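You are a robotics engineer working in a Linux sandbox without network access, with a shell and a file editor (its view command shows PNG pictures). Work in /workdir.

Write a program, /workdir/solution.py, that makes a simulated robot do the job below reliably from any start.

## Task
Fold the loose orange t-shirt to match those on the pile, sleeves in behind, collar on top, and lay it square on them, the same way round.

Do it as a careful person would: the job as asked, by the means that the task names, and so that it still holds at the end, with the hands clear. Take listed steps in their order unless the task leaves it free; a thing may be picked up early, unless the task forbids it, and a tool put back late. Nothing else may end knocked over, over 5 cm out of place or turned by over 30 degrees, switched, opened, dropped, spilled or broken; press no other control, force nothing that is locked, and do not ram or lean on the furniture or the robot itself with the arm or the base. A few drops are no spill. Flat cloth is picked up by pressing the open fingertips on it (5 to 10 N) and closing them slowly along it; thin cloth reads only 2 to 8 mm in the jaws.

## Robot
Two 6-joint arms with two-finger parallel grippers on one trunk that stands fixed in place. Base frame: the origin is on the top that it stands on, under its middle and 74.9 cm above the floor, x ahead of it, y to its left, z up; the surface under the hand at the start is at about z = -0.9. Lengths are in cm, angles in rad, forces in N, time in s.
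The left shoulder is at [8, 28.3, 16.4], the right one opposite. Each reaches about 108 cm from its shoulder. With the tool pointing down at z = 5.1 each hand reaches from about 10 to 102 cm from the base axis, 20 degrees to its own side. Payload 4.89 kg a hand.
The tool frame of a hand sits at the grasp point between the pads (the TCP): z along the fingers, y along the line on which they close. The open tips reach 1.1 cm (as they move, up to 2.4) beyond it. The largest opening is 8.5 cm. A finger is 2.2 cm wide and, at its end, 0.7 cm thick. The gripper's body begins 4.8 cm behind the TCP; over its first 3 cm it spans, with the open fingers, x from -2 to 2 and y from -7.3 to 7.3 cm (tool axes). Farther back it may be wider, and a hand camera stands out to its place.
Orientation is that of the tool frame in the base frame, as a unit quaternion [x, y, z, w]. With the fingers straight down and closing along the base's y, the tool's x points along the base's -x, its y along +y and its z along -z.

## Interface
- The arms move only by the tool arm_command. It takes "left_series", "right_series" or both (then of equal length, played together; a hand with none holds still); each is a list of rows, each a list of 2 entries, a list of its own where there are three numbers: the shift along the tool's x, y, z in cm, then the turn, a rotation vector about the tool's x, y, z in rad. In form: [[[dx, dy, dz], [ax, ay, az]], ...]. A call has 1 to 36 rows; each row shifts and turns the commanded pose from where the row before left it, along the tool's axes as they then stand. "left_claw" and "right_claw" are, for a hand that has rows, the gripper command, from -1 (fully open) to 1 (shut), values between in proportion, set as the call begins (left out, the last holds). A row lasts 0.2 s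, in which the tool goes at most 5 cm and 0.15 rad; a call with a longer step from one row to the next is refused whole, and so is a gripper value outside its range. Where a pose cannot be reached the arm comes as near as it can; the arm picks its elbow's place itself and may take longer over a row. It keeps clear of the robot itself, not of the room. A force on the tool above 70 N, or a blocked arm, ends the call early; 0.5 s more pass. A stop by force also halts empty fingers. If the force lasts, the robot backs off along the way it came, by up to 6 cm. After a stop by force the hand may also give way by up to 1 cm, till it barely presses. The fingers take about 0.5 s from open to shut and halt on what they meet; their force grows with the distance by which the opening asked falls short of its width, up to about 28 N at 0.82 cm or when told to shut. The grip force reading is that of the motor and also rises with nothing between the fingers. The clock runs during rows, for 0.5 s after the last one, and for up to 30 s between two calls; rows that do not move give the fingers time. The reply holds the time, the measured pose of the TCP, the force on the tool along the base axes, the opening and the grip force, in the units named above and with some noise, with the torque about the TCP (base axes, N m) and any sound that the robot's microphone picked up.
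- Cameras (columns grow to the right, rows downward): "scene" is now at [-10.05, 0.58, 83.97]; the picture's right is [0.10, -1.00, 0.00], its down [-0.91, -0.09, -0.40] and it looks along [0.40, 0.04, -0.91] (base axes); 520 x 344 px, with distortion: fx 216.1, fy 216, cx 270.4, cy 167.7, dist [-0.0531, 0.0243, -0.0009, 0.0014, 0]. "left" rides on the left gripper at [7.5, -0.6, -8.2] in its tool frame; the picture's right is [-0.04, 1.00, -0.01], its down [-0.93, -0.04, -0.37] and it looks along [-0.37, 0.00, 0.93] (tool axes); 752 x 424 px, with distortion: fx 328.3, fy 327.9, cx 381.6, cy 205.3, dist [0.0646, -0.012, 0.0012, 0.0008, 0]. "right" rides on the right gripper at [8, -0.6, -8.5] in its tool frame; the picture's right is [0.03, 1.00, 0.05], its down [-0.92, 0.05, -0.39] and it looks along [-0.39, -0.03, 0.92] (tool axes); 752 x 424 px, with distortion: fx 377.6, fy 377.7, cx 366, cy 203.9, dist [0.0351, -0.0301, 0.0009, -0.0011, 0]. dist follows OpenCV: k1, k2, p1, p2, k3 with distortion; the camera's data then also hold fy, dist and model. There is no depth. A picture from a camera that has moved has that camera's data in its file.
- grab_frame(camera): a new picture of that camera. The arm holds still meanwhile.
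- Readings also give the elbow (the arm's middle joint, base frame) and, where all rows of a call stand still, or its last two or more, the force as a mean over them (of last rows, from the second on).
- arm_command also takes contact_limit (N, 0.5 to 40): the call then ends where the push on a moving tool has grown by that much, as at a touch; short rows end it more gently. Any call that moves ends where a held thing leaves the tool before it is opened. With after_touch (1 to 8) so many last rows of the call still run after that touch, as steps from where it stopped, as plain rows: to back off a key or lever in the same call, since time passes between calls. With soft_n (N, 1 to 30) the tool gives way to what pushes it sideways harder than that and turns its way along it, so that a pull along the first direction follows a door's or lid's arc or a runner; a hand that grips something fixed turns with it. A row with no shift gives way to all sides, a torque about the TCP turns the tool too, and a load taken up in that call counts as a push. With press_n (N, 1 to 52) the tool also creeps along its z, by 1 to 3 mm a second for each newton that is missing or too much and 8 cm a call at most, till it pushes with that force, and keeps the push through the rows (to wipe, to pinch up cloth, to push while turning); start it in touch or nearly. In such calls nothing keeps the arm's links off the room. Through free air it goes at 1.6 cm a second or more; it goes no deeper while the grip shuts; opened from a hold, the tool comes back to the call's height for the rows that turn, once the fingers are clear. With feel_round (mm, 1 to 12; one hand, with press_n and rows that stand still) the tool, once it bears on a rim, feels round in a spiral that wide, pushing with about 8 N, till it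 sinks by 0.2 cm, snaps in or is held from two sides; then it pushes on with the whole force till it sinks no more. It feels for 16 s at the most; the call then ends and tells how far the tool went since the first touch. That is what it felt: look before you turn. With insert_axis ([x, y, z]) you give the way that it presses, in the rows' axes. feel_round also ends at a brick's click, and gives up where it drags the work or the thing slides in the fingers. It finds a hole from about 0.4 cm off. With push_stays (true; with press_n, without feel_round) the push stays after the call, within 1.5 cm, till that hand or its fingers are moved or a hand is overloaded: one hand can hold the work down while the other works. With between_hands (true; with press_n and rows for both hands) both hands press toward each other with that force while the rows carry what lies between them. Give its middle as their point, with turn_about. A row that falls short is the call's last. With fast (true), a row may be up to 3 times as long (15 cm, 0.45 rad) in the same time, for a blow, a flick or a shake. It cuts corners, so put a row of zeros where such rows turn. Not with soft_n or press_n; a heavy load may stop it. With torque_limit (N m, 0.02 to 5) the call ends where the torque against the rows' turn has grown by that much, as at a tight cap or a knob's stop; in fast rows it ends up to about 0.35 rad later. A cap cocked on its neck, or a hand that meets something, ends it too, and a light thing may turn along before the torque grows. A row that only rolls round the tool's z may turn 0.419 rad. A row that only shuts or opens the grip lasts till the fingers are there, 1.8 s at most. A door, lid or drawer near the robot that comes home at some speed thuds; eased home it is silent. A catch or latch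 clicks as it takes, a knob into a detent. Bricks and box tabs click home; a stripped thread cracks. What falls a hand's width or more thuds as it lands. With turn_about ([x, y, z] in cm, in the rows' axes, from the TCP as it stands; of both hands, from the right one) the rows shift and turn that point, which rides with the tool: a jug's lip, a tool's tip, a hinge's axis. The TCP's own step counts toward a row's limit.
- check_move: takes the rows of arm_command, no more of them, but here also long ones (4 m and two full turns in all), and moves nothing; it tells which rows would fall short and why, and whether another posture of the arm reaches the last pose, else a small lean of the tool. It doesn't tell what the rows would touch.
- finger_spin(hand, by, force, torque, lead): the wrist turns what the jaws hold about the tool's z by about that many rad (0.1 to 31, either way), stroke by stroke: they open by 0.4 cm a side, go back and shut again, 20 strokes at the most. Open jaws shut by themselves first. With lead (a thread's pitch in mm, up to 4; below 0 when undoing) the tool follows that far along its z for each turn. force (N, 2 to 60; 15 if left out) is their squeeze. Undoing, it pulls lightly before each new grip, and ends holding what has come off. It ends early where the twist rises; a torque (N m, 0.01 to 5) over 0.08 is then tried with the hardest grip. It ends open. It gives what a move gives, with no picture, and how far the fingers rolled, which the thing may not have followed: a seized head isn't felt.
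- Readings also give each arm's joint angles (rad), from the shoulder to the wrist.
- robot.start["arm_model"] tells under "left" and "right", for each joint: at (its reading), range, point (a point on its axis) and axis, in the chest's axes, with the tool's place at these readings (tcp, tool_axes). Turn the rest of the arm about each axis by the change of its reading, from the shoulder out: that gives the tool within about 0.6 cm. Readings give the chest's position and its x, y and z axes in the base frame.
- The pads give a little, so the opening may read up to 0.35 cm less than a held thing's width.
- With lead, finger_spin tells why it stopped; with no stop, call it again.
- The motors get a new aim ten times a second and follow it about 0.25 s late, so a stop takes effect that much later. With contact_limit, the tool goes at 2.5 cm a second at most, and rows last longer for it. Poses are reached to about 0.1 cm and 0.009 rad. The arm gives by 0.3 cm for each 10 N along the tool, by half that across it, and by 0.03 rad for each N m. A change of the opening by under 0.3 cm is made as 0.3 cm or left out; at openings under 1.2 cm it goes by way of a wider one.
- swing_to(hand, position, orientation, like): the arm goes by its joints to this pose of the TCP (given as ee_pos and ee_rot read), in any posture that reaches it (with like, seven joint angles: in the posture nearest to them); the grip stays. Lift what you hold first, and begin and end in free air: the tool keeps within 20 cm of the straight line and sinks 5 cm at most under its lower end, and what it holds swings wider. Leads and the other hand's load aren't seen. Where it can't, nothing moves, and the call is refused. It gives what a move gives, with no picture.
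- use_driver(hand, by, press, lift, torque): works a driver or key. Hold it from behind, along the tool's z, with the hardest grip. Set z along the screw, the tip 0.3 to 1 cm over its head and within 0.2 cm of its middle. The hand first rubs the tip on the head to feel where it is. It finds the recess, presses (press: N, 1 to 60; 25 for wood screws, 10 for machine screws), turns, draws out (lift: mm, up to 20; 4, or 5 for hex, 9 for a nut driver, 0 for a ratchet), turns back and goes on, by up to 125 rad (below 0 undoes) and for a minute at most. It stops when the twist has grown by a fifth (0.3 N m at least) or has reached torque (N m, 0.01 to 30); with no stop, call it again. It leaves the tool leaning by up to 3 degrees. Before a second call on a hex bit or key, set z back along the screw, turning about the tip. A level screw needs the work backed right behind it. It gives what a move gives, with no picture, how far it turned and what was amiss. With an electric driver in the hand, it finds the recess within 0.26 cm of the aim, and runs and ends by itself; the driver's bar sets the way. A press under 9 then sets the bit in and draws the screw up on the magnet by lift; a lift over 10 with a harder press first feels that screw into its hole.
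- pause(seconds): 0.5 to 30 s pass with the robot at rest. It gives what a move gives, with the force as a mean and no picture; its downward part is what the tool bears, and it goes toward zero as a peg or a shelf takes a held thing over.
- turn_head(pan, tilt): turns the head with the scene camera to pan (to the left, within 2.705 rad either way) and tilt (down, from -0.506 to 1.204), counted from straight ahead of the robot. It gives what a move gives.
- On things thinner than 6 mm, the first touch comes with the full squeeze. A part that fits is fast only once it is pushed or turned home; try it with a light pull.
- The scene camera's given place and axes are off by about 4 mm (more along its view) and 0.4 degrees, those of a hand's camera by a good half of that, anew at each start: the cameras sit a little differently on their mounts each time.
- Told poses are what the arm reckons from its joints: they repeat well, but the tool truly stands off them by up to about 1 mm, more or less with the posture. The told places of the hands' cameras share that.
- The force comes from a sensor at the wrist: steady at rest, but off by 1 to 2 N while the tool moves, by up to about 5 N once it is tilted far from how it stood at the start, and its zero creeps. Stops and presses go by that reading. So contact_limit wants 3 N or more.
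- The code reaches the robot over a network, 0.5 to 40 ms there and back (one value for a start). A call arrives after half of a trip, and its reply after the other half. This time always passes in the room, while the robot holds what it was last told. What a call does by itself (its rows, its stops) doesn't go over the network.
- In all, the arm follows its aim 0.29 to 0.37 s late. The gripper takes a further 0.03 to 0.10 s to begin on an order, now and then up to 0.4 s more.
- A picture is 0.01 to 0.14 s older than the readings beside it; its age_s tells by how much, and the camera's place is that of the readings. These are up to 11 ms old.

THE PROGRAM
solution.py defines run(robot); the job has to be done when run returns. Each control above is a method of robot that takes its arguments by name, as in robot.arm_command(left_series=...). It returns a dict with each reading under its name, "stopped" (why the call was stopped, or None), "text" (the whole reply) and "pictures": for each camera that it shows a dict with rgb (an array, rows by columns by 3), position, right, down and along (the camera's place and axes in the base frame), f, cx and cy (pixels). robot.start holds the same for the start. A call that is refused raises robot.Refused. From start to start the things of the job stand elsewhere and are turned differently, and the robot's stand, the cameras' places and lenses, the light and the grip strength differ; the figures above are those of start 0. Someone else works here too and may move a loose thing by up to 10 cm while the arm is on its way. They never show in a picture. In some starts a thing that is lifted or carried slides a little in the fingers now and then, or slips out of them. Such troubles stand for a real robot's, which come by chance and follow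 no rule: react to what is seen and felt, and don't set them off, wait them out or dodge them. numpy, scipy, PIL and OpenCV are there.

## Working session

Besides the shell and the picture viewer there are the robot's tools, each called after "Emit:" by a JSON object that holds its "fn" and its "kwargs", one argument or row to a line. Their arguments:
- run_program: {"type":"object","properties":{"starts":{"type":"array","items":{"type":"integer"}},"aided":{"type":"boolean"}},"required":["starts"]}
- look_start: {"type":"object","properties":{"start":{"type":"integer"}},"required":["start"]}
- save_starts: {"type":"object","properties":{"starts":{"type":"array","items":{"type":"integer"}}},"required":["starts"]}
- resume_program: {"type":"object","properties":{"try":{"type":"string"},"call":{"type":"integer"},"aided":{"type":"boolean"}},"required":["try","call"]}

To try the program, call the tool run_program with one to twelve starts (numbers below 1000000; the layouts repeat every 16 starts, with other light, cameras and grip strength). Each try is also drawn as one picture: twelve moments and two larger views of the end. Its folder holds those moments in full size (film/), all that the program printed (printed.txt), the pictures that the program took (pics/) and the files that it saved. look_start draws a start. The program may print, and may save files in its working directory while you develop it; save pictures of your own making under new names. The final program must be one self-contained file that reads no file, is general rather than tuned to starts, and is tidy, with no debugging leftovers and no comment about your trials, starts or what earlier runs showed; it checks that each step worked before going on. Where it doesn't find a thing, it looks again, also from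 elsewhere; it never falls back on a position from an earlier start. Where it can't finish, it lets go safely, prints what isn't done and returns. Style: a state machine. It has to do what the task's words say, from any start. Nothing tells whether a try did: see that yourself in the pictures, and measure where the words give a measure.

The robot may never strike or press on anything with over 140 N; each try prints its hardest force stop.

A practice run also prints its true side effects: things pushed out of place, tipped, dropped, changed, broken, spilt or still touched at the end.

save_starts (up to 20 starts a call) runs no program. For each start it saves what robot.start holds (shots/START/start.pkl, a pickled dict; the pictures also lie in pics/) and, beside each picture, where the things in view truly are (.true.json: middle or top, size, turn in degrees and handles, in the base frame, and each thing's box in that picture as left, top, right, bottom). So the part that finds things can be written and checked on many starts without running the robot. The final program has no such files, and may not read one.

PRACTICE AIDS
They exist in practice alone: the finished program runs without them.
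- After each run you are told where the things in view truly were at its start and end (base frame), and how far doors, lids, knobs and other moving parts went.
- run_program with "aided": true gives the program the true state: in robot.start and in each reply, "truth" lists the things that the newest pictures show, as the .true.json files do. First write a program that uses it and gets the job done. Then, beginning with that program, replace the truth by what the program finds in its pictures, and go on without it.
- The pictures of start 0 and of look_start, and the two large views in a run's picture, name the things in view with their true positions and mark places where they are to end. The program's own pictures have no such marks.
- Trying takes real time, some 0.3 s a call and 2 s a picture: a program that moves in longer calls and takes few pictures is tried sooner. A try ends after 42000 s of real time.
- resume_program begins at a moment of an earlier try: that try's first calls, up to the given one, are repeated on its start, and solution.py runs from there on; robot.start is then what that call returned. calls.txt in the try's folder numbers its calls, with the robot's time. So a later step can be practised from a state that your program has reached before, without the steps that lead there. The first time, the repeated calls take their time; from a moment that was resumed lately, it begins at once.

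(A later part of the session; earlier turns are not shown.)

```bash
cd /workdir && ls && wc -l src/*.py && ls dev && ls runs | tail -30
```

```text
dev
old
pics
runs
shots
solution.py
src
start0
   80 src/a_geometry.py
  224 src/b_arm.py
  164 src/c_hands.py
  191 src/d_vision.py
  108 src/e_eyes.py
  170 src/f_folds.py
  180 src/g_job.py
 1117 total
base.py
cal.py
cal2.py
cmp.py
cmp2.py
cmp3.py
detail.py
diag.py
e1.py
e2.py
e3.py
e4.py
e5.py
e5a.py
e6.py
e6a.py
e7.py
e7a.py
e8.py
ed.py
fake.py
fake2.py
final.py
grips.sh
hang.py
hang2.py
hangpics.py
insp.py
lay.py
logger.py
mk.py
mont.py
packs.py
pile.py
relpics.sh
res.py
s1.py
stages.py
sym.py
tp.py
tv.py
util.py
v16.py
v17.py
v19.py
v20.py
v21.py
v24.py
v30.py
v34.py
v35.py
x1.py
x2.py
030_start1016
030_start1017
030_start1019
030_start1021
030_start1023
032_start1021
033_start1021
033_start1024
033_start1025
033_start1026
033_start1028
033_start1032
033_start1034
033_start1035
033_start1036
033_start1038
033_start1039
033_start6
034_start19
034_start3
034_start35
034_start51
035_start115
035_start19
035_start3
035_start35
035_start51
035_start67
035_start83
035_start99
```

```bash
cd /workdir && cat src/a_*.py src/b_*.py
```

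```text
import contextlib
import functools
import itertools
from collections import Counter, namedtuple

import cv2
import numpy as np
from scipy import ndimage
from scipy.optimize import least_squares
from scipy.spatial.transform import Rotation

HANDS = ("left", "right")
OTHER = {"left": "right", "right": "left"}
UP = np.array([0.0, 0.0, 1.0])
FINGERS_DOWN = Rotation.from_quat([0, 1, 0, 0])
FULL_OPENING = 8.5


# ---------------------------------------------------------------- geometry

def unit(angle):
    return np.stack([np.cos(angle), np.sin(angle), np.zeros_like(angle)], -1)


def bearing(vector):
    return np.arctan2(vector[..., 1], vector[..., 0])


def wrap(angle):
    return (angle + np.pi) % (2 * np.pi) - np.pi


def length(vector):
    return np.linalg.norm(vector, axis=-1)


class Frame:
    """A level frame on a garment: a runs across it, l toward its collar, h up."""

    def __init__(self, origin, yaw):
        self.origin, self.yaw = np.array(origin, float), float(yaw)
        self.along, self.across = unit(self.yaw), unit(self.yaw - np.pi / 2)
        self.axes = np.array([self.across, self.along, UP])

    def __call__(self, a, l, h=0.0):
        return self.origin + np.stack(np.broadcast_arrays(a, l, h), -1) @ self.axes

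    def local(self, points):
        return (points - self.origin) @ self.axes.T

    def moved(self, a=0.0, l=0.0, h=0.0, turn=0.0):
        return Frame(self(a, l, h), self.yaw + turn)

    def pose(self, a, l, h, yaw=0.0, lean_a=0.0, lean_l=0.0):
        """Tool poses (x, y, z, yaw, lean x, lean y); the wrist leans the way of the lean."""
        a, l, h, yaw, lean_a, lean_l = np.broadcast_arrays(a, l, h, yaw, lean_a, lean_l)
        lean = np.stack([lean_a, lean_l], -1) @ self.axes[:2, :2]
        return np.concatenate([self(a, l, h), (self.yaw + yaw)[..., None], lean], -1)


def orientation(pose):
    """At yaw 0 and no lean the fingers point down and close along the base's y."""
    yaw = pose[..., 3]
    sideways, tilt = ((pose[..., 4:] * unit(yaw + turn)[..., :2]).sum(-1) for turn in (0, np.pi / 2))
    return Rotation.from_euler("ZXY", np.stack([yaw, -tilt, sideways], -1)) * FINGERS_DOWN


def pose_from(position, quaternion):
    yaw, tilt, sideways = (Rotation.from_quat(quaternion) * FINGERS_DOWN.inv()).as_euler("ZXY")
    return np.r_[position, yaw, (sideways * unit(yaw) - tilt * unit(yaw + np.pi / 2))[:2]]


def finger_reach(opening):
    """How far the fingertips stand out beyond the TCP."""
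    return 2.4 - 1.3 * (opening / FULL_OPENING) ** 2


def tip_depth(pose, opening):
    """How far the lower fingertip lies under the TCP."""
    return abs(orientation(pose).as_matrix()[2]) @ (1.1, opening / 2 + 0.7, finger_reach(opening))


# ---------------------------------------------------------------- the arms' reach and room

CLEARANCE = 2.5
# A grip: the jaws either way round, the lean across them, and a tilt along them when high up.
Grip = namedtuple("Grip", "half_turn lean tilt", defaults=(0, 0.0, 0.0))
Hold = namedtuple("Hold", "path balls room cost")
Option = namedtuple("Option", "score paths detail", defaults=(None,))


def gap(centres_a, radii_a, centres_b, radii_b):
    """The least clearance between two sets of balls, for each of a row of postures."""
    square = ((centres_a ** 2).sum(-1)[..., :, None] + (centres_b ** 2).sum(-1)[..., None, :]
              - 2 * centres_a @ np.swapaxes(centres_b, -1, -2))
    return (np.sqrt(np.abs(square)) - radii_a[:, None] - radii_b).min((-1, -2))


class Arm:
    """One arm, elbow up, as a chain of balls: tells how much room a tool pose leaves."""

    # Balls of the hand in the tool frame: x, y, z, radius.
    HAND = np.array([[0, 1.5, 0, 1.8], [0, -1.5, 0, 1.8], [0, 4.2, -5.5, 2.7], [0, -4.2, -5.5, 2.7],
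                     [0, 0, -9, 3.8], [0, 0, -13.5, 4], [-3.3, 0, -9.5, 2.8], [7.5, 0, -10, 2.8]])
    MAST = np.array([[0, 0, 2, 5.5], [2.5, 0, 9, 3.5], [-6, 0, 9, 4], [-8, 0, 3, 4]]
                    + [[-0.27 * (z - 5), 0, z, 2.6] for z in range(12, 82, 4)])
    RADII = np.r_[7.5, 7, 7, 7.5, [5.2] * 7, 7.5, 6.5, 6.5, [4.4] * 7, 5, 4.5, 5.7, 4.5, 5.7, 4.3, 4.3,
                  HAND[:, 3]]
    TRUNK, FOREARM, WRIST, GRIPPER = slice(0, 11), slice(14, 21), slice(21, None), slice(28, None)

    def __init__(self, model, chest):
        point = np.array(model["point"])
        self.base = point[0] + chest
        self.side = np.sign(self.base[1])
        inward = (point[1] - point[0]) / length(point[1] - point[0])
        self.offsets = (point[[1, 3, 5]] - point[0]) @ inward
        self.upper = length(np.cross(point[3] - point[0], inward))
        self.fore = length(point[4] - point[3])
        self.link = abs((point[6] - point[5]) @ model["axis"][5])
        self.tool = abs((np.array(model["tcp"]) - point[5]) @ model["axis"][6])
        self.swing_limit, self.roll_limit = model["range"][0][1], model["range"][6][1]

    def posture(self, poses):
        """For each pose: the balls' centres, and the room (cm) to joint ends, arm and mast."""
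        axes = orientation(poses).as_matrix()
        back = -axes[:, :, 2]
        wrist = poses[:, :3] + self.tool * back
        radius = length((wrist - self.base)[:, :2])
        swing = (bearing(wrist - self.base)
                 + self.side * np.arcsin(np.minimum(self.offsets[2] / radius, 1)))
        outward, inward = unit(swing), unit(swing - self.side * np.pi / 2)
        link = np.cross(back, inward) * self.side
        bend = length(link)
        link /= bend[:, None]
        knuckle = wrist - self.link * link
        span = knuckle - self.offsets[2] * inward - self.base
        reach = length(span)
        cosine = (self.upper ** 2 + reach ** 2 - self.fore ** 2) / (2 * self.upper * reach)
        rise = np.arctan2(span[:, 2], (span * outward).sum(-1)) + np.arccos(np.clip(cosine, -1, 1))
        elbow = self.base + self.upper * (np.cos(rise)[:, None] * outward + np.sin(rise)[:, None] * UP)
        roll = np.arctan2(-(axes[:, :, 1] * link).sum(-1), -(axes[:, :, 0] * link).sum(-1))
        roll = poses[:, 3] - swing + wrap(roll - poses[:, 3] + swing)

        foot = np.broadcast_to(self.base, wrist.shape)
        upper_side, fore_side = self.offsets[0] * inward, self.offsets[1] * inward
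        chain = [(foot - 10 * UP, 0), (foot, 1), (foot + upper_side, 2), (elbow + upper_side, 8),
                 (elbow + fore_side, 2), (foot + span + fore_side, 8), (knuckle, 2), (wrist, 2),
                 (wrist - 7 * back, 2)]
        balls = [chain[0][0]]
        for (start, _), (end, count) in zip(chain, chain[1:]):
            balls += [start + (end - start) * (k + 1) / count for k in range(count)]
        balls += [poses[:, :3] + axes @ ball[:3] for ball in self.HAND]
        balls, radii = np.stack(balls, 1), self.RADII
        room = [self.upper + self.fore - 0.5 - reach, reach - 15.5, radius - self.offsets[2] - 1.5,
                20 * (self.roll_limit - 0.03 - abs(roll)), 20 * (self.swing_limit - abs(swing)),
                20 * (bend - 0.3), gap(balls, radii, self.MAST[:, :3], self.MAST[:, 3]) - 1.5]
        for part, other in ((self.WRIST, self.TRUNK), (self.GRIPPER, self.FOREARM)):
            room.append(gap(balls[:, part], radii[part], balls[:, other], radii[other]) - CLEARANCE)
        return balls, np.min(room, 0)

    def polar(self, pose):
        """A pose as seen from the arm's base: bearing, distance, height, yaw against the bearing, lean."""
        offset = pose[..., :2] - self.base[:2]
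        result = np.array(pose)
        result[..., 0], result[..., 1] = bearing(offset), length(offset)
        result[..., 3] -= result[..., 0]
        return result

    def cartesian(self, polar):
        result = np.array(polar, float)
        result[..., 3] += result[..., 0]
        result[..., :2] = self.base[:2] + result[..., 1:2] * unit(result[..., 0])[..., :2]
        return result

    def unwound(self, path):
        """The same path with its yaw in the full turn that suits the last joint."""
        yaw = self.polar(path)[:, 3]
        middle = (yaw.max() + yaw.min()) / 2 - 0.25 * self.side
        return path + [0, 0, 0, wrap(middle) - middle, 0, 0]


def subdivided(paths, step, turn):
    """Equally long paths with each leg cut into pieces of at most this step (cm) and turn (rad)."""
    legs = np.diff(paths, axis=1)
    counts = np.maximum(length(legs[..., :3]) / step, length(legs[..., 3:]) / turn).max(0)
    marks = np.r_[0, np.cumsum(np.maximum(np.ceil(counts), 1))]
    ticks = np.arange(marks[-1] + 1)
    return [np.stack([np.interp(ticks, marks, column) for column in path.T], 1) for path in paths]


def hanging(pose):
    """Nine points spread over the folded shirt as it hangs from a hand."""
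    return np.stack([pose[..., :3] + a * unit(pose[..., 3]) - depth * UP
                     for a in (-6, 0, 6) for depth in (3, 10, 17)], -2)


def ranked(options):
    return sorted(options, key=lambda option: -option[0])


def grips(leans=(0.0,), tilts=(0.0,)):
    return [Grip(*values) for values in itertools.product((0, 1), leans, tilts)]


class Planner:
    """Deals paths out to the hands and finds ways through free air."""

    # Room (cm) beyond AMPLE earns nothing; down to TIGHT the robot's own check has the last word.
    AMPLE, TIGHT = 4.0, -1.5

    def __init__(self, start):
        self.arms = {hand: Arm(start["arm_model"][hand], start["chest position"]) for hand in HANDS}
        self.random = np.random.default_rng(0)
        self.pile = None

    def posture(self, hand, poses, on_pile=False):
        """An arm's balls and room at each pose; the pile counts too, unless the work is on it."""
        balls, room = self.arms[hand].posture(poses)
        if self.pile and not on_pile:
            local = self.pile.frame.local(balls[:, Arm.WRIST])
            nearest = np.clip(local, [*PILE.low, 0], [*PILE.high, PILE.thickness + 0.5])
            room = np.minimum(room, 2 * (length(local - nearest) - Arm.RADII[Arm.WRIST]).min(1))
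        return balls, room

    def raised(self, hand):
        """A pose in which the arm hides little from the scene camera."""
        arm = self.arms[hand]
        return arm.cartesian([-0.2 * arm.side, 46, 38, 0, 0, 0])

    def aside(self, hand, swing=0.55):
        """A pose that leaves the middle to the other arm."""
        arm = self.arms[hand]
        return arm.cartesian([swing * arm.side, 45, 40, 0, 0, 0])

    def holds(self, hand, path, choices, on_pile=False):
        """The ways in which one hand has room to do a path with one of these grips."""
        aloft = np.clip((path[:, 2:3] - path[:, 2].min() - 3) / 25, 0, 1)
        paths = []
        for grip in choices:
            yaw = path[:, 3] + np.pi * grip.half_turn
            lean = grip.lean * unit(yaw) + grip.tilt * aloft * unit(yaw + np.pi / 2)
            place = path[:, :3] + finger_reach(0) * lean
            paths.append(self.arms[hand].unwound(np.c_[place, yaw, path[:, 4:] + lean[:, :2]]))
        balls, room = (np.split(values, len(paths)) for values in self.posture(hand, np.vstack(paths), on_pile))
        return [Hold(paths[k], balls[k], min(room[k].min(), self.AMPLE), 13 * grip.lean ** 2 + abs(grip.tilt))
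                for k, grip in enumerate(choices) if room[k].min() > self.TIGHT]

    def share(self, paths, choices, on_pile=False):
        """The best few ways to give two paths to the two hands."""
        options = []
        for left_path, right_path in (paths, paths[::-1]):
            lefts = self.holds("left", left_path, choices, on_pile)
            rights = lefts and self.holds("right", right_path, choices, on_pile)
            pairs = ranked((min(left.room, right.room) - left.cost - right.cost, left, right)
                           for left, right in itertools.product(lefts, rights))
            for score, left, right in pairs[:80]:
                if sum(option.score >= score for option in options) >= 4:
                    break
                between = gap(left.balls, Arm.RADII, right.balls, Arm.RADII).min() - CLEARANCE
                if between > self.TIGHT:
                    options.append(Option(min(score, between - left.cost - right.cost),
                                          {"left": left.path, "right": right.path}))
        return ranked(options)

    def alone(self, hand, path, choices, on_pile=False):
        """The ways for one hand to do a path while the other arm stands aside."""
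        idle = np.array([self.aside(OTHER[hand], swing) for swing in (-0.2, 0.15, 0.55, 1.0)])
        others, _ = self.posture(OTHER[hand], idle)
        options = []
        for hold in self.holds(hand, path, choices, on_pile):
            rooms = [min(hold.room, gap(hold.balls, Arm.RADII, balls, Arm.RADII).min() - CLEARANCE)
                     for balls in others]
            if max(rooms) > self.TIGHT:
                options.append(Option(max(rooms) - hold.cost, {hand: hold.path, OTHER[hand]: idle[np.argmax(rooms)]},
                                      hand))
        return ranked(options)

    def room(self, paths, laden):
        """The room at each pose of both hands' paths; from a laden hand hangs the folded shirt."""
        balls, rooms = zip(*(self.posture(hand, paths[hand]) for hand in HANDS))
        rooms = [*rooms, gap(balls[0], Arm.RADII, balls[1], Arm.RADII) - CLEARANCE]
        if laden:
            cloth, trunk = hanging(paths[laden]), balls[HANDS.index(laden)][:, Arm.TRUNK]
            rooms += [gap(cloth, np.full(9, 2.5), Arm.MAST[:, :3], Arm.MAST[:, 3]),
                      gap(cloth, np.full(9, 2.5), trunk, Arm.RADII[Arm.TRUNK])]
        return np.min(rooms, 0)

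    def routes(self, starts, goals, laden=None):
        """Yields clear ways to the goals: the plain arch first, then ever wider detours."""
        share = np.linspace(0, 1, 25)[:, None]
        arch = np.sin(np.pi * share) ** 0.75
        for spread in np.linspace(0, 1.5, 900):
            paths = {hand: np.tile(starts[hand], (len(share), 1)) for hand in HANDS}
            for hand, goal in goals.items():
                arm = self.arms[hand]
                start, end = arm.polar(starts[hand]), arm.polar(goal)
                detour = spread * self.random.normal(0, [0.3, 8, 8, 0.5, 0.15, 0.15])
                detour[2] = abs(detour[2]) + min(length(goal[:2] - starts[hand][:2]) / 5, 4)
                pace = np.exp(spread * self.random.normal(0, 0.5, 6))
                progress = share * pace / (1 + share * (pace - 1))
                paths[hand] = arm.cartesian(start + progress * (end - start) + arch * detour)
            room = self.room(paths, laden)
            if room.min() >= min(room[0], room[-1], 2.5) - 0.3:
                yield paths
```

```bash
cd /workdir && cat src/c_*.py src/d_*.py
```

```text
# ---------------------------------------------------------------- moving the hands

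EMPTY_JAWS = 0.05


class Trouble(Exception):
    """A step did not work; the job has to take stock before it goes on."""


class Hands:
    """Runs paths of poses on the robot and checks that they were followed."""

    def __init__(self, robot, planner):
        self.robot, self.planner, self.reading = robot, planner, robot.start
        self.holding, self.trail = [], []  # the hands that hold cloth, and both hands' poses since the grasp

    def pose(self, hand):
        pose = pose_from(self.reading[hand + "_ee_pos"], self.reading[hand + "_ee_rot"])
        joints = self.reading[hand + "_joint angles"]
        wound = self.planner.arms[hand].side * (joints[6] - joints[0])
        pose[3] = wound + wrap(pose[3] - wound)
        return pose

    def opening(self, hand):
        return self.reading[hand + "_gripper_width"]

    @staticmethod
    def rows(path):
        rotations = orientation(path)
        inverse = rotations[:-1].inv()
        shifts, turns = inverse.apply(np.diff(path[:, :3], axis=0)), (inverse * rotations[1:]).as_rotvec()
        return np.stack([shifts, turns], 1).tolist()

    def command(self, rows, opening=None, **options):
        for hand in rows:
            options[hand + "_series"] = rows[hand]
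            if opening is not None:
                options[hand + "_claw"] = float(1 - 2 * opening / FULL_OPENING)
        self.reading = self.robot.arm_command(**options)
        if opening:
            self.holding = []

    def stay(self, hands, count, opening=None, **options):
        self.command({hand: np.zeros((count, 2, 3)).tolist() for hand in hands}, opening, **options)
        if self.reading["stopped"]:
            raise Trouble(self.reading["stopped"])

    def follow(self, paths, step=2.5, turn=0.11, opening=None, **options):
        """Goes through the poses of these paths, from where the hands are."""
        both = np.broadcast_arrays(*(paths.get(hand, self.pose(hand)) for hand in HANDS))
        fine = np.stack(subdivided([np.vstack([self.pose(hand), path]) for hand, path in zip(HANDS, both)],
                                   step, turn), 1)
        while len(fine) > 1:
            leg = fine[:37]
            self.command({hand: self.rows(leg[:, HANDS.index(hand)]) for hand in paths}, opening, **options)
            misses = length((leg - [self.pose(hand) for hand in HANDS])[..., :3]).max(1)
            self.trail += list(leg[:misses.argmin()])
            stop = self.reading["stopped"] or ""
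            # Open fingers that leave soft cloth can set off the stop for a lost load.
            if "left the tool" in stop and not self.holding:
                fine = fine[max(misses.argmin(), 1):]
                fine[0] = [self.pose(hand) for hand in HANDS]
                continue
            if stop and "contact_limit" not in options:
                raise Trouble(stop)
            if misses[-1] > 1.5 and not options:
                raise Trouble("an arm fell short of its path")
            if any(self.opening(hand) < EMPTY_JAWS for hand in self.holding):
                raise Trouble("the cloth slipped out of the jaws")
            fine = fine[36:]

    def shift(self, shifts, **options):
        self.follow({hand: self.pose(hand) + np.r_[shift, 0, 0, 0] for hand, shift in shifts.items()},
                    **options)

    def in_reach(self, paths):
        """Asks the robot itself about paths that begin where the hands are."""
        count = len(next(iter(paths.values())))
        picks = np.linspace(0, count - 1, min(count, 37)).round().astype(int)
        try:
            reply = self.robot.check_move(**{hand + "_series": self.rows(paths[hand][picks]) for hand in paths})
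        except self.robot.Refused:
            return False
        return "would fall short" not in reply["text"]

    def travel(self, paths, opening=None, laden=None):
        """Goes through free air to where these paths begin, if the way and the paths are in reach."""
        starts = {hand: self.pose(hand) for hand in HANDS}
        paths = {hand: np.atleast_2d(path) for hand, path in paths.items()}
        count = max(map(len, paths.values()))
        routes = self.planner.routes(starts, {hand: paths[hand][0] for hand in paths}, laden)
        for route in itertools.islice(routes, 4):
            if self.in_reach({hand: np.vstack([route[hand][:-1:2], np.broadcast_to(paths[hand], (count, 6))])
                              for hand in paths}):
                step, turn = (2.5, 0.09) if laden else (4.8, 0.11)
                self.follow({hand: route[hand][2::2] for hand in paths}, step, turn, opening)
                return True
        return False

    def park(self, posture):
        """Takes both open hands to a resting posture: together, or else one after the other."""
        goals = {hand: posture(hand) for hand in HANDS}
        if not self.travel(goals, FULL_OPENING):
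            for hand in HANDS + HANDS[:1]:
                self.travel({hand: goals[hand]}, FULL_OPENING)

    def begin(self, options, opening=None, laden=None):
        """Travels to the beginning of the best option that is in reach, and returns that option."""
        for option in ranked(options)[:10]:
            if self.travel(option.paths, opening, laden):
                return option
        raise Trouble("no way to reach the work")

    def touch(self, poses, force=7):
        """Sets the open fingertips where those of the shut hand are at these poses, and presses them on."""
        near, low = {}, {}
        for hand, pose in poses.items():
            back = np.r_[orientation(pose).apply(-UP), 0, 0, 0]
            low[hand] = pose + back * (0.3 + finger_reach(self.opening(hand)) - finger_reach(0))
            near[hand] = low[hand] + 1.7 * back
        self.follow(near)
        self.follow(low, step=0.5, contact_limit=6)
        for _ in range(6):
            self.stay(poses, 5, press_n=force)
            if min(self.reading[hand + "_force"][2] for hand in poses) > 0.65 * force:
                return
        raise Trouble("the fingers feel nothing under them")

    def pinch(self, hands, least):
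        """Shuts the pressing fingers along the cloth."""
        self.stay(hands, 1, opening=0, press_n=7)
        self.take_hold(hands, least)

    def scoop(self, poses, least):
        """Shuts the pressing fingers on an edge while going to these poses, so the inner finger stays put."""
        openings = np.linspace(self.opening(next(iter(poses))), 1.3, 6)
        steps = {hand: (pose - self.pose(hand)) / 5 for hand, pose in poses.items()}
        for before, after in zip(openings, openings[1:]):
            goals = {}
            for hand, step in steps.items():
                pose = self.pose(hand)
                goals[hand] = pose + step
                goals[hand][2] = pose[2] + tip_depth(pose + step, after) - tip_depth(pose, before)
            self.follow(goals, opening=after, press_n=6)
        self.take_hold(poses, least)

    def take_hold(self, hands, least):
        self.shift(dict.fromkeys(hands, 0.5 * UP), opening=0)
        self.holding, self.trail = list(hands), []
        if min(map(self.opening, hands)) < least:
            raise Trouble("the jaws hold too little cloth")

    def put_back(self):
        """Takes held cloth back the way it came, lets go of it and draws the hands clear."""
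        held = any(self.opening(hand) > EMPTY_JAWS for hand in self.holding)
        self.holding = []
        if held and self.trail:
            with contextlib.suppress(Trouble):
                self.follow(dict(zip(HANDS, np.swapaxes(self.trail[::-1], 0, 1))), step=3)
        for hand in HANDS:
            self.stay([hand], 2, opening=min(max(self.opening(hand), 4), FULL_OPENING))
        self.shift({hand: max(18 - self.pose(hand)[2], 0) * UP for hand in HANDS})


# ---------------------------------------------------------------- the shirt's pattern

# Places on the shirt as (across from its middle, along from its hem).
HALF_WIDTH, CREASE = 8.85, 22.3
COLLAR = [(6.6, 43.8), (5.3, 44.9), (2.7, 43.8), (0, 43.5)]
OPEN_SIDE = [(16.65, 0), (16.65, 26.2), (20.3, 24.8), (26, 33.8), (14.5, 40.8), *COLLAR]
SHUT_SIDE = [(HALF_WIDTH, 0), (HALF_WIDTH, 42.8), *COLLAR]
PACKET_SIDE = [(HALF_WIDTH, CREASE), (HALF_WIDTH, 43.5)]
PILE_SIDE = [(7.6, 23.4), (8.3, 24.5), (HALF_WIDTH, 34), (HALF_WIDTH, 42.8), *COLLAR]
PRINT = np.array([(7.1, 22.1), (2.5, 30.3), (1.7, 32), (0, 32.8), (-1.8, 32), (-2.5, 30.3), (-1.7, 28.5),
                  (0.6, 27.9), (-0.7, 25.7), (-2.9, 28.9), (-7.1, 22.1)])


def filled(size, corners):
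    image = np.zeros(size, np.uint8)
    return cv2.fillPoly(image, [np.round(corners * 16).astype(np.int32)], 1, shift=4) > 0


class Shape:
    """How the shirt looks from above at one stage of the job."""

    def __init__(self, left, right, thickness, face_up=False, fixed_size=True):
        self.outline = np.vstack([right, np.multiply(left, (-1, 1))[::-1]])
        self.low, self.high = self.outline.min(0), self.outline.max(0)
        self.middle = (self.low + self.high) / 2
        self.thickness, self.face_up, self.fixed_size = thickness, face_up, fixed_size
        self.open_sides = [side for side, half in ((-1, left), (1, right)) if half is OPEN_SIDE]
        cloth, logo = (filled((700, 700), (corners + (35, 5)) * 10) for corners in (self.outline, PRINT))
        contours, _ = cv2.findContours(np.uint8(cloth & ~(logo & face_up)), cv2.RETR_LIST, cv2.CHAIN_APPROX_NONE)
        self.edge = np.vstack(contours)[::5, 0] / 10 - (35, 5)

    def stencil(self, turn, cell):
        """Weights round the middle: for orange on the cloth, against it on the print and round a pile."""
        radius = int(38 / cell)
        rotation = Rotation.from_euler("z", turn).as_matrix()[:2, :2]
        cloth, logo = (filled((2 * radius + 1,) * 2, (corners - self.middle) @ rotation.T / cell + radius)
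                       for corners in (self.outline, PRINT))
        weights = cloth * np.where(logo & self.face_up, -3.0, 1.0)
        if self is PILE:
            weights -= 0.6 * (abs(ndimage.distance_transform_edt(~cloth) * cell - 5.5) < 1.5)
        return weights * cell ** 2


FACE_UP = Shape(OPEN_SIDE, OPEN_SIDE, 0.6, face_up=True)
FACE_DOWN = Shape(OPEN_SIDE, OPEN_SIDE, 0.6)
HALF = {-1: Shape(OPEN_SIDE, SHUT_SIDE, 0.8), 1: Shape(SHUT_SIDE, OPEN_SIDE, 0.8)}  # by the open side
STRIP = Shape(SHUT_SIDE, SHUT_SIDE, 1.0, fixed_size=False)
PACKET = Shape(PACKET_SIDE, PACKET_SIDE, 1.6, fixed_size=False)
PILE = Shape(PILE_SIDE, PILE_SIDE, 5.4, face_up=True)
STACK = Shape(PILE_SIDE, PILE_SIDE, 7.5, face_up=True, fixed_size=False)
STAGES = [FACE_UP, FACE_DOWN, HALF[-1], HALF[1], STRIP, PACKET]


# ---------------------------------------------------------------- reading pictures

# The stretch tells how much wider and longer than its shape a thing is.
Sighting = namedtuple("Sighting", "shape frame agreement stretch", defaults=(0.0, (0.0, 0.0)))


def project(picture, points):
    """Columns and rows of points in a picture; far outside it for points that it can't show."""
    rays = points - picture["position"]
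    depth = np.maximum(rays @ picture["along"], 1e-3)
    x, y = rays @ picture["right"] / depth, rays @ picture["down"] / depth
    k1, k2, p1, p2, k3 = picture.get("dist", np.zeros(5))
    r2 = x * x + y * y
    radial = 1 + r2 * (k1 + r2 * (k2 + r2 * k3))
    column = picture["cx"] + picture["f"] * (x * radial + 2 * p1 * x * y + p2 * (r2 + 2 * x * x))
    row = picture["cy"] + picture.get("fy", picture["f"]) * (y * radial + 2 * p2 * x * y + p1 * (r2 + 2 * y * y))
    return [np.where(r2 < 2.6, pixel, -99).astype(np.float32) for pixel in (column, row)]


def largest(mask):
    labels, _ = ndimage.label(mask)
    return mask & (labels == np.bincount(labels[mask], minlength=1).argmax())


class View:
    """A picture laid flat on the level of a frame, as a grid of square cells."""

    def __init__(self, picture, frame, low, high, cell):
        self.picture, self.frame, self.low, self.cell = picture, frame, np.array(low), cell
        self.a, self.l = np.meshgrid(*(np.arange(start, end, cell) for start, end in zip(low, high)))
        self.points = frame(self.a, self.l)
        self.rgb = cv2.remap(np.float32(picture["rgb"]) + 1, *project(picture, self.points), cv2.INTER_LINEAR)
        red, green, blue = np.moveaxis(self.rgb, -1, 0)
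        self.orange = (green < 0.74 * red) & (blue < 0.62 * red) & (red > 35)

    @classmethod
    def of(cls, picture, shape, frame, margin, cell=0.2):
        return cls(picture, frame.moved(h=shape.thickness), shape.low - margin, shape.high + margin, cell)

    def seen(self):
        """The cells that lie in the picture with no part of the robot before them."""
        rays = self.points - self.picture["position"]
        rays /= length(rays)[..., None]
        seen = ndimage.binary_erosion(self.rgb[..., 0] > 0, border_value=1)
        for ball in self.picture["robot"]:
            offset = ball[:3] - self.picture["position"]
            if length(offset) > 20:
                seen &= rays @ offset < np.sqrt(offset @ offset - (ball[3] + 1) ** 2)
        return seen

    def cells(self, points):
        """The columns and rows of the grid in which these points show."""
        eye, local = self.frame.local(np.array(self.picture["position"])), self.frame.local(points)
        return ((eye + (local - eye) * eye[2] / (eye[2] - local[..., 2:]))[..., :2] - self.low) / self.cell

    def at(self, values, points):
        columns, rows = np.moveaxis(self.cells(points), -1, 0)
        return ndimage.map_coordinates(values, [rows, columns], order=1, mode="nearest")

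    def outside(self, mask):
        """How far each cell lies outside a mask; negative inside it."""
        distance = ndimage.distance_transform_edt
        return np.where(mask, 0.5 - distance(mask), distance(~mask) - 0.5) * self.cell

    def covered_by(self, thing):
        """The cells that show the top or the sides of a sighted thing."""
        corners = np.vstack([thing.frame(*thing.shape.outline.T, h) for h in (0, thing.shape.thickness)])
        return filled(self.a.shape, cv2.convexHull(np.float32(self.cells(corners)))[:, 0])


def match(view, shapes, yaws, near, ignored=False):
    """The shape and its frame that cover the most orange and the least else, with its middle in near."""
    votes = np.where(view.orange, 1.0, -1.0) * (view.seen & ~np.asarray(ignored))
    found = []
    for shape, yaw in itertools.product(shapes, yaws):
        stencil = shape.stencil(yaw - view.frame.yaw, view.cell)
        scores = cv2.filter2D(votes, -1, stencil, borderType=cv2.BORDER_CONSTANT)[near]
        frame = Frame(view.points[near][scores.argmax()], yaw).moved(*-shape.middle)
        found.append((scores.max(), shape, frame))
    return max(found, key=lambda entry: entry[0])[1:]


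def fit(picture, shape, frame):
    """Slides and turns a shape's edges onto those in a picture; tells what share of them agrees."""
    view = View.of(picture, shape, frame, 8)
    distance = ndimage.gaussian_filter(view.outside(view.orange), 1)
    edge = shape.edge[view.at(view.outside(view.seen), view.frame(*shape.edge.T)) < -1]
    if len(edge) < 0.45 * len(shape.edge):
        return Sighting(shape, frame)
    growth = (edge - (0, shape.low[1])) / (shape.high - shape.low) * (not shape.fixed_size)

    def misses(change):
        moved = view.frame.moved(*change[:2], turn=change[2] / 30)
        return np.r_[view.at(distance, moved(*(edge + growth * change[3:]).T)), change[3:]]

    change, limit = np.zeros(5), np.array([np.inf, np.inf, np.inf, 3.5, 3.5])
    for scale in (1.5, 0.4):
        change = least_squares(misses, change, bounds=(-limit, limit), loss="cauchy", f_scale=scale).x
    return Sighting(shape, frame.moved(*change[:2], turn=change[2] / 30), np.mean(abs(misses(change)) < 1.2),
                    change[3:])


def stereo_rise(pictures, shape, frame):
    """How much higher than supposed a shape lies: the level on which two pictures agree best."""
    def detail(picture, rise):
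        grey = np.log(View.of(picture, shape, frame.moved(h=rise), 2).rgb + 8)
        return ndimage.gaussian_filter(grey, (1, 1, 0)) - ndimage.gaussian_filter(grey, (3, 3, 0))

    first, second = (View.of(picture, shape, frame, 2) for picture in pictures)
    cloth = filled(first.a.shape, first.cells(first.frame(*shape.outline.T)))
    used = (first.outside(cloth) < 0.5) & (first.outside(first.seen & second.seen) < -3)
    rises, likeness = np.arange(-3, 3.01, 0.1), []
    for rise in rises:
        one, other = (np.tanh(30 * detail(picture, rise)[used]) for picture in pictures)
        likeness.append((one * other).sum())
    return rises[np.argmax(ndimage.gaussian_filter1d(likeness, 1.5))]


def free_table(view, shirt, pile, bases):
    """The cells of the table top on which the shirt may be laid."""
    cloth = view.covered_by(shirt)
    colour = np.log(ndimage.gaussian_filter(view.rgb, (1, 1, 0)) + 1)
    ring = (abs(view.outside(cloth) - 3) < 1.5) & view.seen & ~view.orange
    change = colour - np.median(colour[ring], axis=0)
    shade = change.mean(-1)
    bare = (length(change - shade[..., None]) < 0.075) & (abs(shade + 0.15) < 0.5) & view.seen
    own = view.outside(filled(view.a.shape, view.cells(shirt.frame(*shirt.shape.outline.T)))) < 2
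    top = ndimage.binary_opening(bare | own, iterations=3)
    top &= largest(top | (view.outside(view.covered_by(pile)) < 4))
    hull = filled(top.shape, cv2.convexHull(np.float32(np.argwhere(top)[:, ::-1]).copy())[:, 0])
    free = hull & (view.outside(top | ~view.seen | view.covered_by(pile)) < 1)
    free &= view.outside(filled(top.shape, view.cells(pile.frame(*PILE.outline.T)))) > 1.5
    for base in bases:
        free &= abs(view.points - base)[..., :2].max(-1) > 11
    return free & (length(view.points[..., :2]) > 8)
```

```bash
cd /workdir && cat src/e_*.py src/f_*.py
```

```text
# ---------------------------------------------------------------- looking

LEAST_AGREEMENT = 0.55
STEREO_OFFSETS = [-8, 0]
Mount = namedtuple("Mount", "place lean spread rows")


def camera_mount(start, hand):
    """A hand camera's place on the tool and its window above the fingertips."""
    picture = start["pictures"][hand]
    inverse = Rotation.from_quat(start[hand + "_ee_rot"]).inv()
    place = inverse.apply(np.subtract(picture["position"], start[hand + "_ee_pos"]))
    along = inverse.apply(picture["along"])
    pitch = np.arctan2(-along[0], along[2])
    top, bottom = pitch - np.arctan(picture["cy"] / picture["f"]), np.arctan2(place[0] - 1.4, 1.3 - place[2])
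    spread = np.array([0.85 * picture["cx"] / picture["f"], np.tan((bottom - top) / 2)])
    return Mount(place, (top + bottom) / 2, spread, int(picture["cy"] + picture["f"] * np.tan(bottom - pitch)))


class Eyes:
    """Finds things with the scene camera and measures them with a hand camera."""

    def __init__(self, hands):
        self.hands, self.robot, self.planner = hands, hands.robot, hands.planner
        self.mounts = {hand: camera_mount(self.robot.start, hand) for hand in HANDS}

    def picture(self, camera, laden=None):
        """A picture, with the balls of all that may stand before the table."""
        picture = dict(self.robot.grab_frame(camera=camera)["pictures"][camera])
        if camera in self.mounts:
            picture["rgb"] = picture["rgb"][:self.mounts[camera].rows]
        balls = [np.c_[arm.posture(self.hands.pose(hand)[None])[0][0], Arm.RADII]
                 for hand, arm in self.planner.arms.items()]
        if laden:
            balls.append(np.c_[hanging(self.hands.pose(laden)), np.full(9, 6.5)])
        picture["robot"] = np.vstack([Arm.MAST, *balls])
        return picture

    def overviews(self):
        """Yields scene pictures, each with the head or the arms placed differently."""
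        for posture in (self.planner.raised, self.planner.aside):
            self.hands.park(posture)
            for pan in (0, -1.0, 1.0):
                self.robot.turn_head(pan=pan, tilt=1.2)
                yield self.picture("scene")

    def look_down(self, thing, offsets):
        """Pictures taken straight down on a sighted thing, from these offsets beside its middle."""
        shape, options = thing.shape, []
        corners = thing.frame(*shape.outline.T, shape.thickness)
        for (hand, mount), turn in itertools.product(self.mounts.items(), np.arange(12) * np.pi / 6):
            frame = thing.frame.moved(*shape.middle, shape.thickness, turn)
            needed = ((abs(frame.local(corners)[:, :2]).max(0) + (8, 3.5)) / mount.spread).max()
            for height in {min(needed, 64), min(needed, 54)}:
                path = frame.pose(offsets, 0, height, lean_l=mount.lean)
                path[:, :3] -= orientation(path).apply(mount.place)
                for option in self.planner.alone(hand, path, [Grip()]):
                    twist = abs(self.planner.arms[hand].polar(option.paths[hand][0])[3])
                    options.append(option._replace(score=option.score - (2 * needed - height) / 5 - twist / 4))
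        _, paths, hand = self.hands.begin(options, FULL_OPENING)
        pictures = []
        for pose in paths[hand]:
            self.hands.follow({hand: [pose, pose]})
            pictures.append(self.picture(hand))
        return pictures

    def measure(self, thing, level_known):
        """A closer sighting of a thing; a second picture gives its level, unless that is known."""
        pictures = self.look_down(thing, [0] if level_known else STEREO_OFFSETS)
        rise = 0 if level_known else stereo_rise(pictures, thing.shape, thing.frame)
        sighting = fit(pictures[-1], thing.shape, thing.frame.moved(h=rise))
        if sighting.agreement < LEAST_AGREEMENT:
            raise Trouble("the hand camera does not show what the scene camera found")
        return sighting


def table_view(picture, height, cell=0.8):
    return View(picture, Frame(height * UP, 0), (-95, -45), (95, 105), cell)


def find(picture, shapes, table, expected=None, pile=None):
    """The one of these shapes that a scene picture shows best, anywhere or round an expected sighting."""
    level = np.mean([shape.thickness for shape in shapes])
    view = table_view(picture, table + level)
    middle, radius, yaws = np.zeros(3), 88, np.arange(0, 2 * np.pi, 0.1)
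    if expected:
        middle, radius = expected.frame(*expected.shape.middle), 26
        yaws = expected.frame.yaw + np.arange(-0.6, 0.61, 0.075)
    near = length((view.points - middle)[..., :2]) < radius
    shape, frame = match(view, shapes, yaws, near, view.covered_by(pile) if pile else False)
    return fit(picture, shape, frame.moved(h=-level))


def has_moved(thing, before, now, margin=6):
    """Whether a newer scene picture shows orange on or round a thing where there was none."""
    old, new = (View.of(picture, thing.shape, thing.frame, margin, cell=0.4) for picture in (before, now))
    appeared = new.orange & new.seen & ~old.orange & (old.outside(old.seen) < -1.5)
    return ndimage.binary_opening(appeared, np.ones((3, 3))).sum() * old.cell ** 2 > 10


def overhang(picture, pile):
    """How far the cloth on a pile stands out beyond the pile's sides, seen from above."""
    view = View.of(picture, STACK, pile, 7)
    cloth = largest(ndimage.binary_opening(view.orange, iterations=2))
    places = np.c_[view.a[cloth], view.l[cloth]]
    return np.maximum(PILE.low - places, places - PILE.high).max(initial=0)


# ---------------------------------------------------------------- the folds

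# Each path begins above its grasp, then at it; its last two poses draw the opened fingers clear.
ON_CLOTH = 2.6
FOLD_LINE = HALF_WIDTH + 0.65
HEM_BITE, PACKET_BITE = 3.6, 6.7
HANGING_LENGTH = 16.1
LAY_START, LAY_END, LAY_CLEAR = 43.2, 28.7, 1.5
RELEASE_OPENINGS = [3.5, 6.0] + 5 * [FULL_OPENING]
PAT_LEVEL = 0.6
LEANING_GRIPS = grips(leans=(0.0, -0.3, 0.3, -0.5, 0.5))
HEM_GRIPS = grips(leans=(0.0, -0.15, 0.15))
TURN_OVER_GRIPS = grips(leans=(0.0, -0.3, 0.3, -0.5, 0.5), tilts=(0.0, -0.45, 0.45))
LAYING_POSES = 11


def reaches_into(shirt, pile):
    """Whether a part of the shirt lies within the pile's outline."""
    local = pile.frame.local(shirt.frame(*shirt.shape.edge.T))[:, :2]
    return ((local > PILE.low + 1) & (local < PILE.high - 1)).all(1).any()


def draw_path(shirt, pile):
    """Takes the shirt by its end that is farthest from the pile and draws it a little farther away."""
    edge = shirt.frame(*shirt.shape.edge.T)
    distances = length(edge - pile.frame(*PILE.middle))
    near, far = edge[distances.argmin()], edge[distances.argmax()]
    return Frame(far, bearing(far - near)).pose(0, [-5, -5, -4, 0, 0, 0], [10, ON_CLOTH, 3.5, 3.5, 5, 14])


def turn_over_paths(shirt, spot, side):
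    """Lifts the shirt by a fold line and lays it face down on the spot; the short side falls on its back."""
    start, end = shirt(-side * FOLD_LINE / 2, 21), spot(-30 * side, 21)
    phase = np.linspace(0, np.pi, 13)
    bars = [Frame(start + share * (end - start) + height * UP, shirt.yaw + share * (spot.yaw - shirt.yaw))
            for share, height in zip((1 - np.cos(phase)) / 2, 23 + 21 * np.sin(np.minimum(phase, np.pi / 2)))]
    share = np.linspace(0, 1, LAYING_POSES)
    return [np.vstack([shirt.pose(-side * a, l, [10, ON_CLOTH]),
                       [bar.pose(0, l - 21, 0) for bar in bars],
                       spot.pose(side * (39 * share - 30), l, 37.8 - 34.8 * share, lean_a=0.5 * side * share),
                       spot.pose(13 * side, l, [5, 14], lean_a=[0.5 * side, 0])])
            for a, l in ((FOLD_LINE + 0.1, 40.2), (FOLD_LINE + 0.4, 2.0))]


def side_paths(shirt, side, inset=0.0):
    """Takes sleeve and hem corner of the face-down shirt and lays that side over its back."""
    share = np.linspace(0, 1, 17)[1:]
    paths = []
    for a, l, bend in ((24.0 - inset, 33.2, 2.8), (14.8 - inset, 2.0, 1.6)):
        radius = a - FOLD_LINE
        across = FOLD_LINE + radius * np.cos(np.pi * share) + bend * share
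        height = 2.9 + 0.5 * share + 0.75 * radius * np.sin(np.pi * share)
        paths.append(np.vstack([shirt.pose(side * a, l, [10, ON_CLOTH]),
                                shirt.pose(side * across, l, height, lean_a=-0.6 * side * share),
                                shirt.pose(side * (across[-1] - 3), l, [5.4, 14], lean_a=[-0.6 * side, 0])]))
    return paths


def hem_paths(shirt, stretch=0.0, tilt=0.5):
    """Takes the strip by its hem, the wrists leaning apart, and lays the hem on the shoulders."""
    share = np.linspace(0, 1, 23)
    end = 45.6 + stretch - HEM_BITE
    along = HEM_BITE - 0.3 + (end - HEM_BITE) * (1 - np.cos(np.pi * share)) / 2
    height = 3.2 + 1.3 * share + 12.5 * np.sin(np.pi * share)
    return [np.vstack([shirt.pose(5.9 * side, HEM_BITE / 2 - 0.7, [10, ON_CLOTH + 0.4], np.pi / 2, 0.3 * side, -0.08),
                       shirt.pose(5.9 * side, along, height, np.pi / 2, 0.3 * side, (tilt + 0.1) * share - 0.1),
                       shirt.pose(5.9 * side, end + 4.5, [6, 14], np.pi / 2, 0.3 * side, [tilt, 0])])
            for side in (-1, 1)]


def lift_path(packet):
    """Takes the packet by its crease and peels it off the table till it hangs."""
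    rise = np.r_[np.linspace(0, 1, 4), 1]
    along = CREASE + PACKET_BITE - 1.25 + (HANGING_LENGTH - 1.5) * rise
    height = 3.4 + HANGING_LENGTH * rise + [0, 0, 0, 0, 8]
    return np.vstack([packet.pose(0, CREASE + PACKET_BITE / 2 - 1.05, [10, ON_CLOTH + 0.45], np.pi / 2, lean_l=-0.12),
                      packet.pose(0, along, height, np.pi / 2, lean_l=0.3 * (rise - 1))])


def lay_path(pile, tilt):
    """Lays the hanging packet on the pile, collar end first, and backs the opening jaws off its crease."""
    def by_lower_finger(l, h, lean, opening):
        reach, half = finger_reach(opening), opening / 2 + 0.7
        return pile.pose(0, l - reach * np.sin(lean) + half * np.cos(lean),
                         PILE.thickness + h + reach * np.cos(lean) + half * np.sin(lean), np.pi / 2, lean_l=-lean)

    clear = max(3.2 - 4.2 * np.sin(tilt), LAY_CLEAR)
    start, end = np.array([LAY_START, LAY_END]) + 2.5 * (0.6 - tilt)
    down = np.linspace((start, HANGING_LENGTH + 0.5, 0), (end, clear, tilt), 7)
    down += np.outer(np.sin(np.linspace(0, np.pi, 7)), (-1, 1, 0))
    release = np.array([(2.4 * tilt - 1.05, 0, tilt), (2.4 * tilt - 2.3, 0.4, tilt), (-3.8, 1, tilt),
                        (-6, 3 - 2 * tilt, tilt), (-8, 4.7 - 4 * tilt, tilt), (-10, 6.4 - 6 * tilt, tilt),
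                        (-11, 10, 0)]) + (end, clear, 0)
    return np.array([by_lower_finger(start + 0.7, HANGING_LENGTH + 3, 0, 0.9)]
                    + [by_lower_finger(*point, 0.9) for point in down]
                    + [by_lower_finger(*point, opening) for point, opening in zip(release, RELEASE_OPENINGS)])


def lay_options(planner, pile, hand, grip):
    """The ways to lay the packet on the pile for a hand that took it up with this grip."""
    turned = [Grip(1 - grip.half_turn, grip.lean, tilt) for tilt in (0.0, -0.35, 0.35)]
    return ranked(option._replace(score=option.score - 5 * (0.6 - tilt)) for tilt in (0.6, 0.45, 0.3, 0.1)
                  for option in planner.alone(hand, lay_path(pile, tilt), turned, on_pile=True))


def lay_scores(planner, pile):
    """How well each hand and grip can lay the packet on the pile."""
    ways = {choice: lay_options(planner, pile, *choice) for choice in itertools.product(HANDS, LEANING_GRIPS)}
    return {choice: options[0].score for choice, options in ways.items() if options}


def lift_options(planner, packet, scores):
    """The ways to take up the packet from which it can be laid on the pile."""
    return ranked(Option(min(option.score, score), option.paths, (hand, grip))
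                  for (hand, grip), score in scores.items()
                  for option in planner.alone(hand, lift_path(packet), [grip]))


def pat_path(pile, turn, level):
    """Pats the shirt down to a level above the pile with the open fingertips: three poses for each pat."""
    frame = pile.moved(l=33, h=PILE.thickness + finger_reach(FULL_OPENING), turn=turn)
    return np.vstack([frame.pose(a * (-1) ** row, l, [6, level, 6])
                      for row, l in enumerate(np.linspace(-7.2, 7.2, 5)) for a in (-2.5, 2.5)])


def pat_options(planner, pile):
    return [option._replace(score=option.score - 2 * level - turn)
            for hand, turn, level in itertools.product(HANDS, (0, np.pi / 2), (PAT_LEVEL, 2.0))
            for option in planner.alone(hand, pat_path(pile, turn, level), LEANING_GRIPS, on_pile=True)[:3]]


def spots(view, free, shirt):
    """Places where the turned shirt lies on the free table, as (score, frame, side), best first."""
    margin = -view.outside(free)
    middles = np.array([(x, y, shirt.origin[2]) for x in range(24, 69, 4) for y in range(-32, 33, 4)])
    found = []
    for side, turn in itertools.product((-1, 1), np.linspace(-1.6, 1.6, 17)):
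        frame = Frame(np.zeros(3), shirt.yaw + turn).moved(l=-22)
        margins = view.at(margin, middles[:, None] + frame(*HALF[-side].edge[::4].T)).min(1)
        found += [(min(least, 4) - 0.5 * abs(turn), Frame(middle + frame.origin, frame.yaw), side)
                  for middle, least in zip(middles, margins) if least > 0]
    return ranked(found)


def turn_over_options(planner, shirt, pile, places):
    """The ways to turn the shirt over onto a spot where all later steps are in reach."""
    scores = lay_scores(planner, pile)
    scores = {choice: score + Planner.AMPLE - max(scores.values()) for choice, score in scores.items()}
    scores = {choice: score for choice, score in scores.items() if score > 2}
    sides = [side for side in (-1, 1)
             if planner.share([path[:3] for path in turn_over_paths(shirt, shirt, side)], TURN_OVER_GRIPS)]
    options, best = [], -np.inf
    for score, spot, side in [place for place in places if place[2] in sides][:1200]:
        steps = (lambda: planner.share([path[[1, 8, 14, 20, 24, 25]] for path in hem_paths(spot)], HEM_GRIPS),
                 lambda: planner.share([path[[1, 9, 18, 19]] for path in side_paths(spot, -side)], LEANING_GRIPS),
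                 lambda: lift_options(planner, spot, scores),
                 lambda: planner.share(turn_over_paths(shirt, spot, side), TURN_OVER_GRIPS))
        for step in steps:
            ways = step() if score > best else []
            if not ways:
                break
            lack = Planner.AMPLE - ways[0].score
            score -= lack + lack ** 2 / 4
        else:
            options += [Option(score - rank, way.paths, Sighting(HALF[-side], spot))
                        for rank, way in enumerate(ways[:3])]
            best = max(best, score)
    return ranked(options)
```

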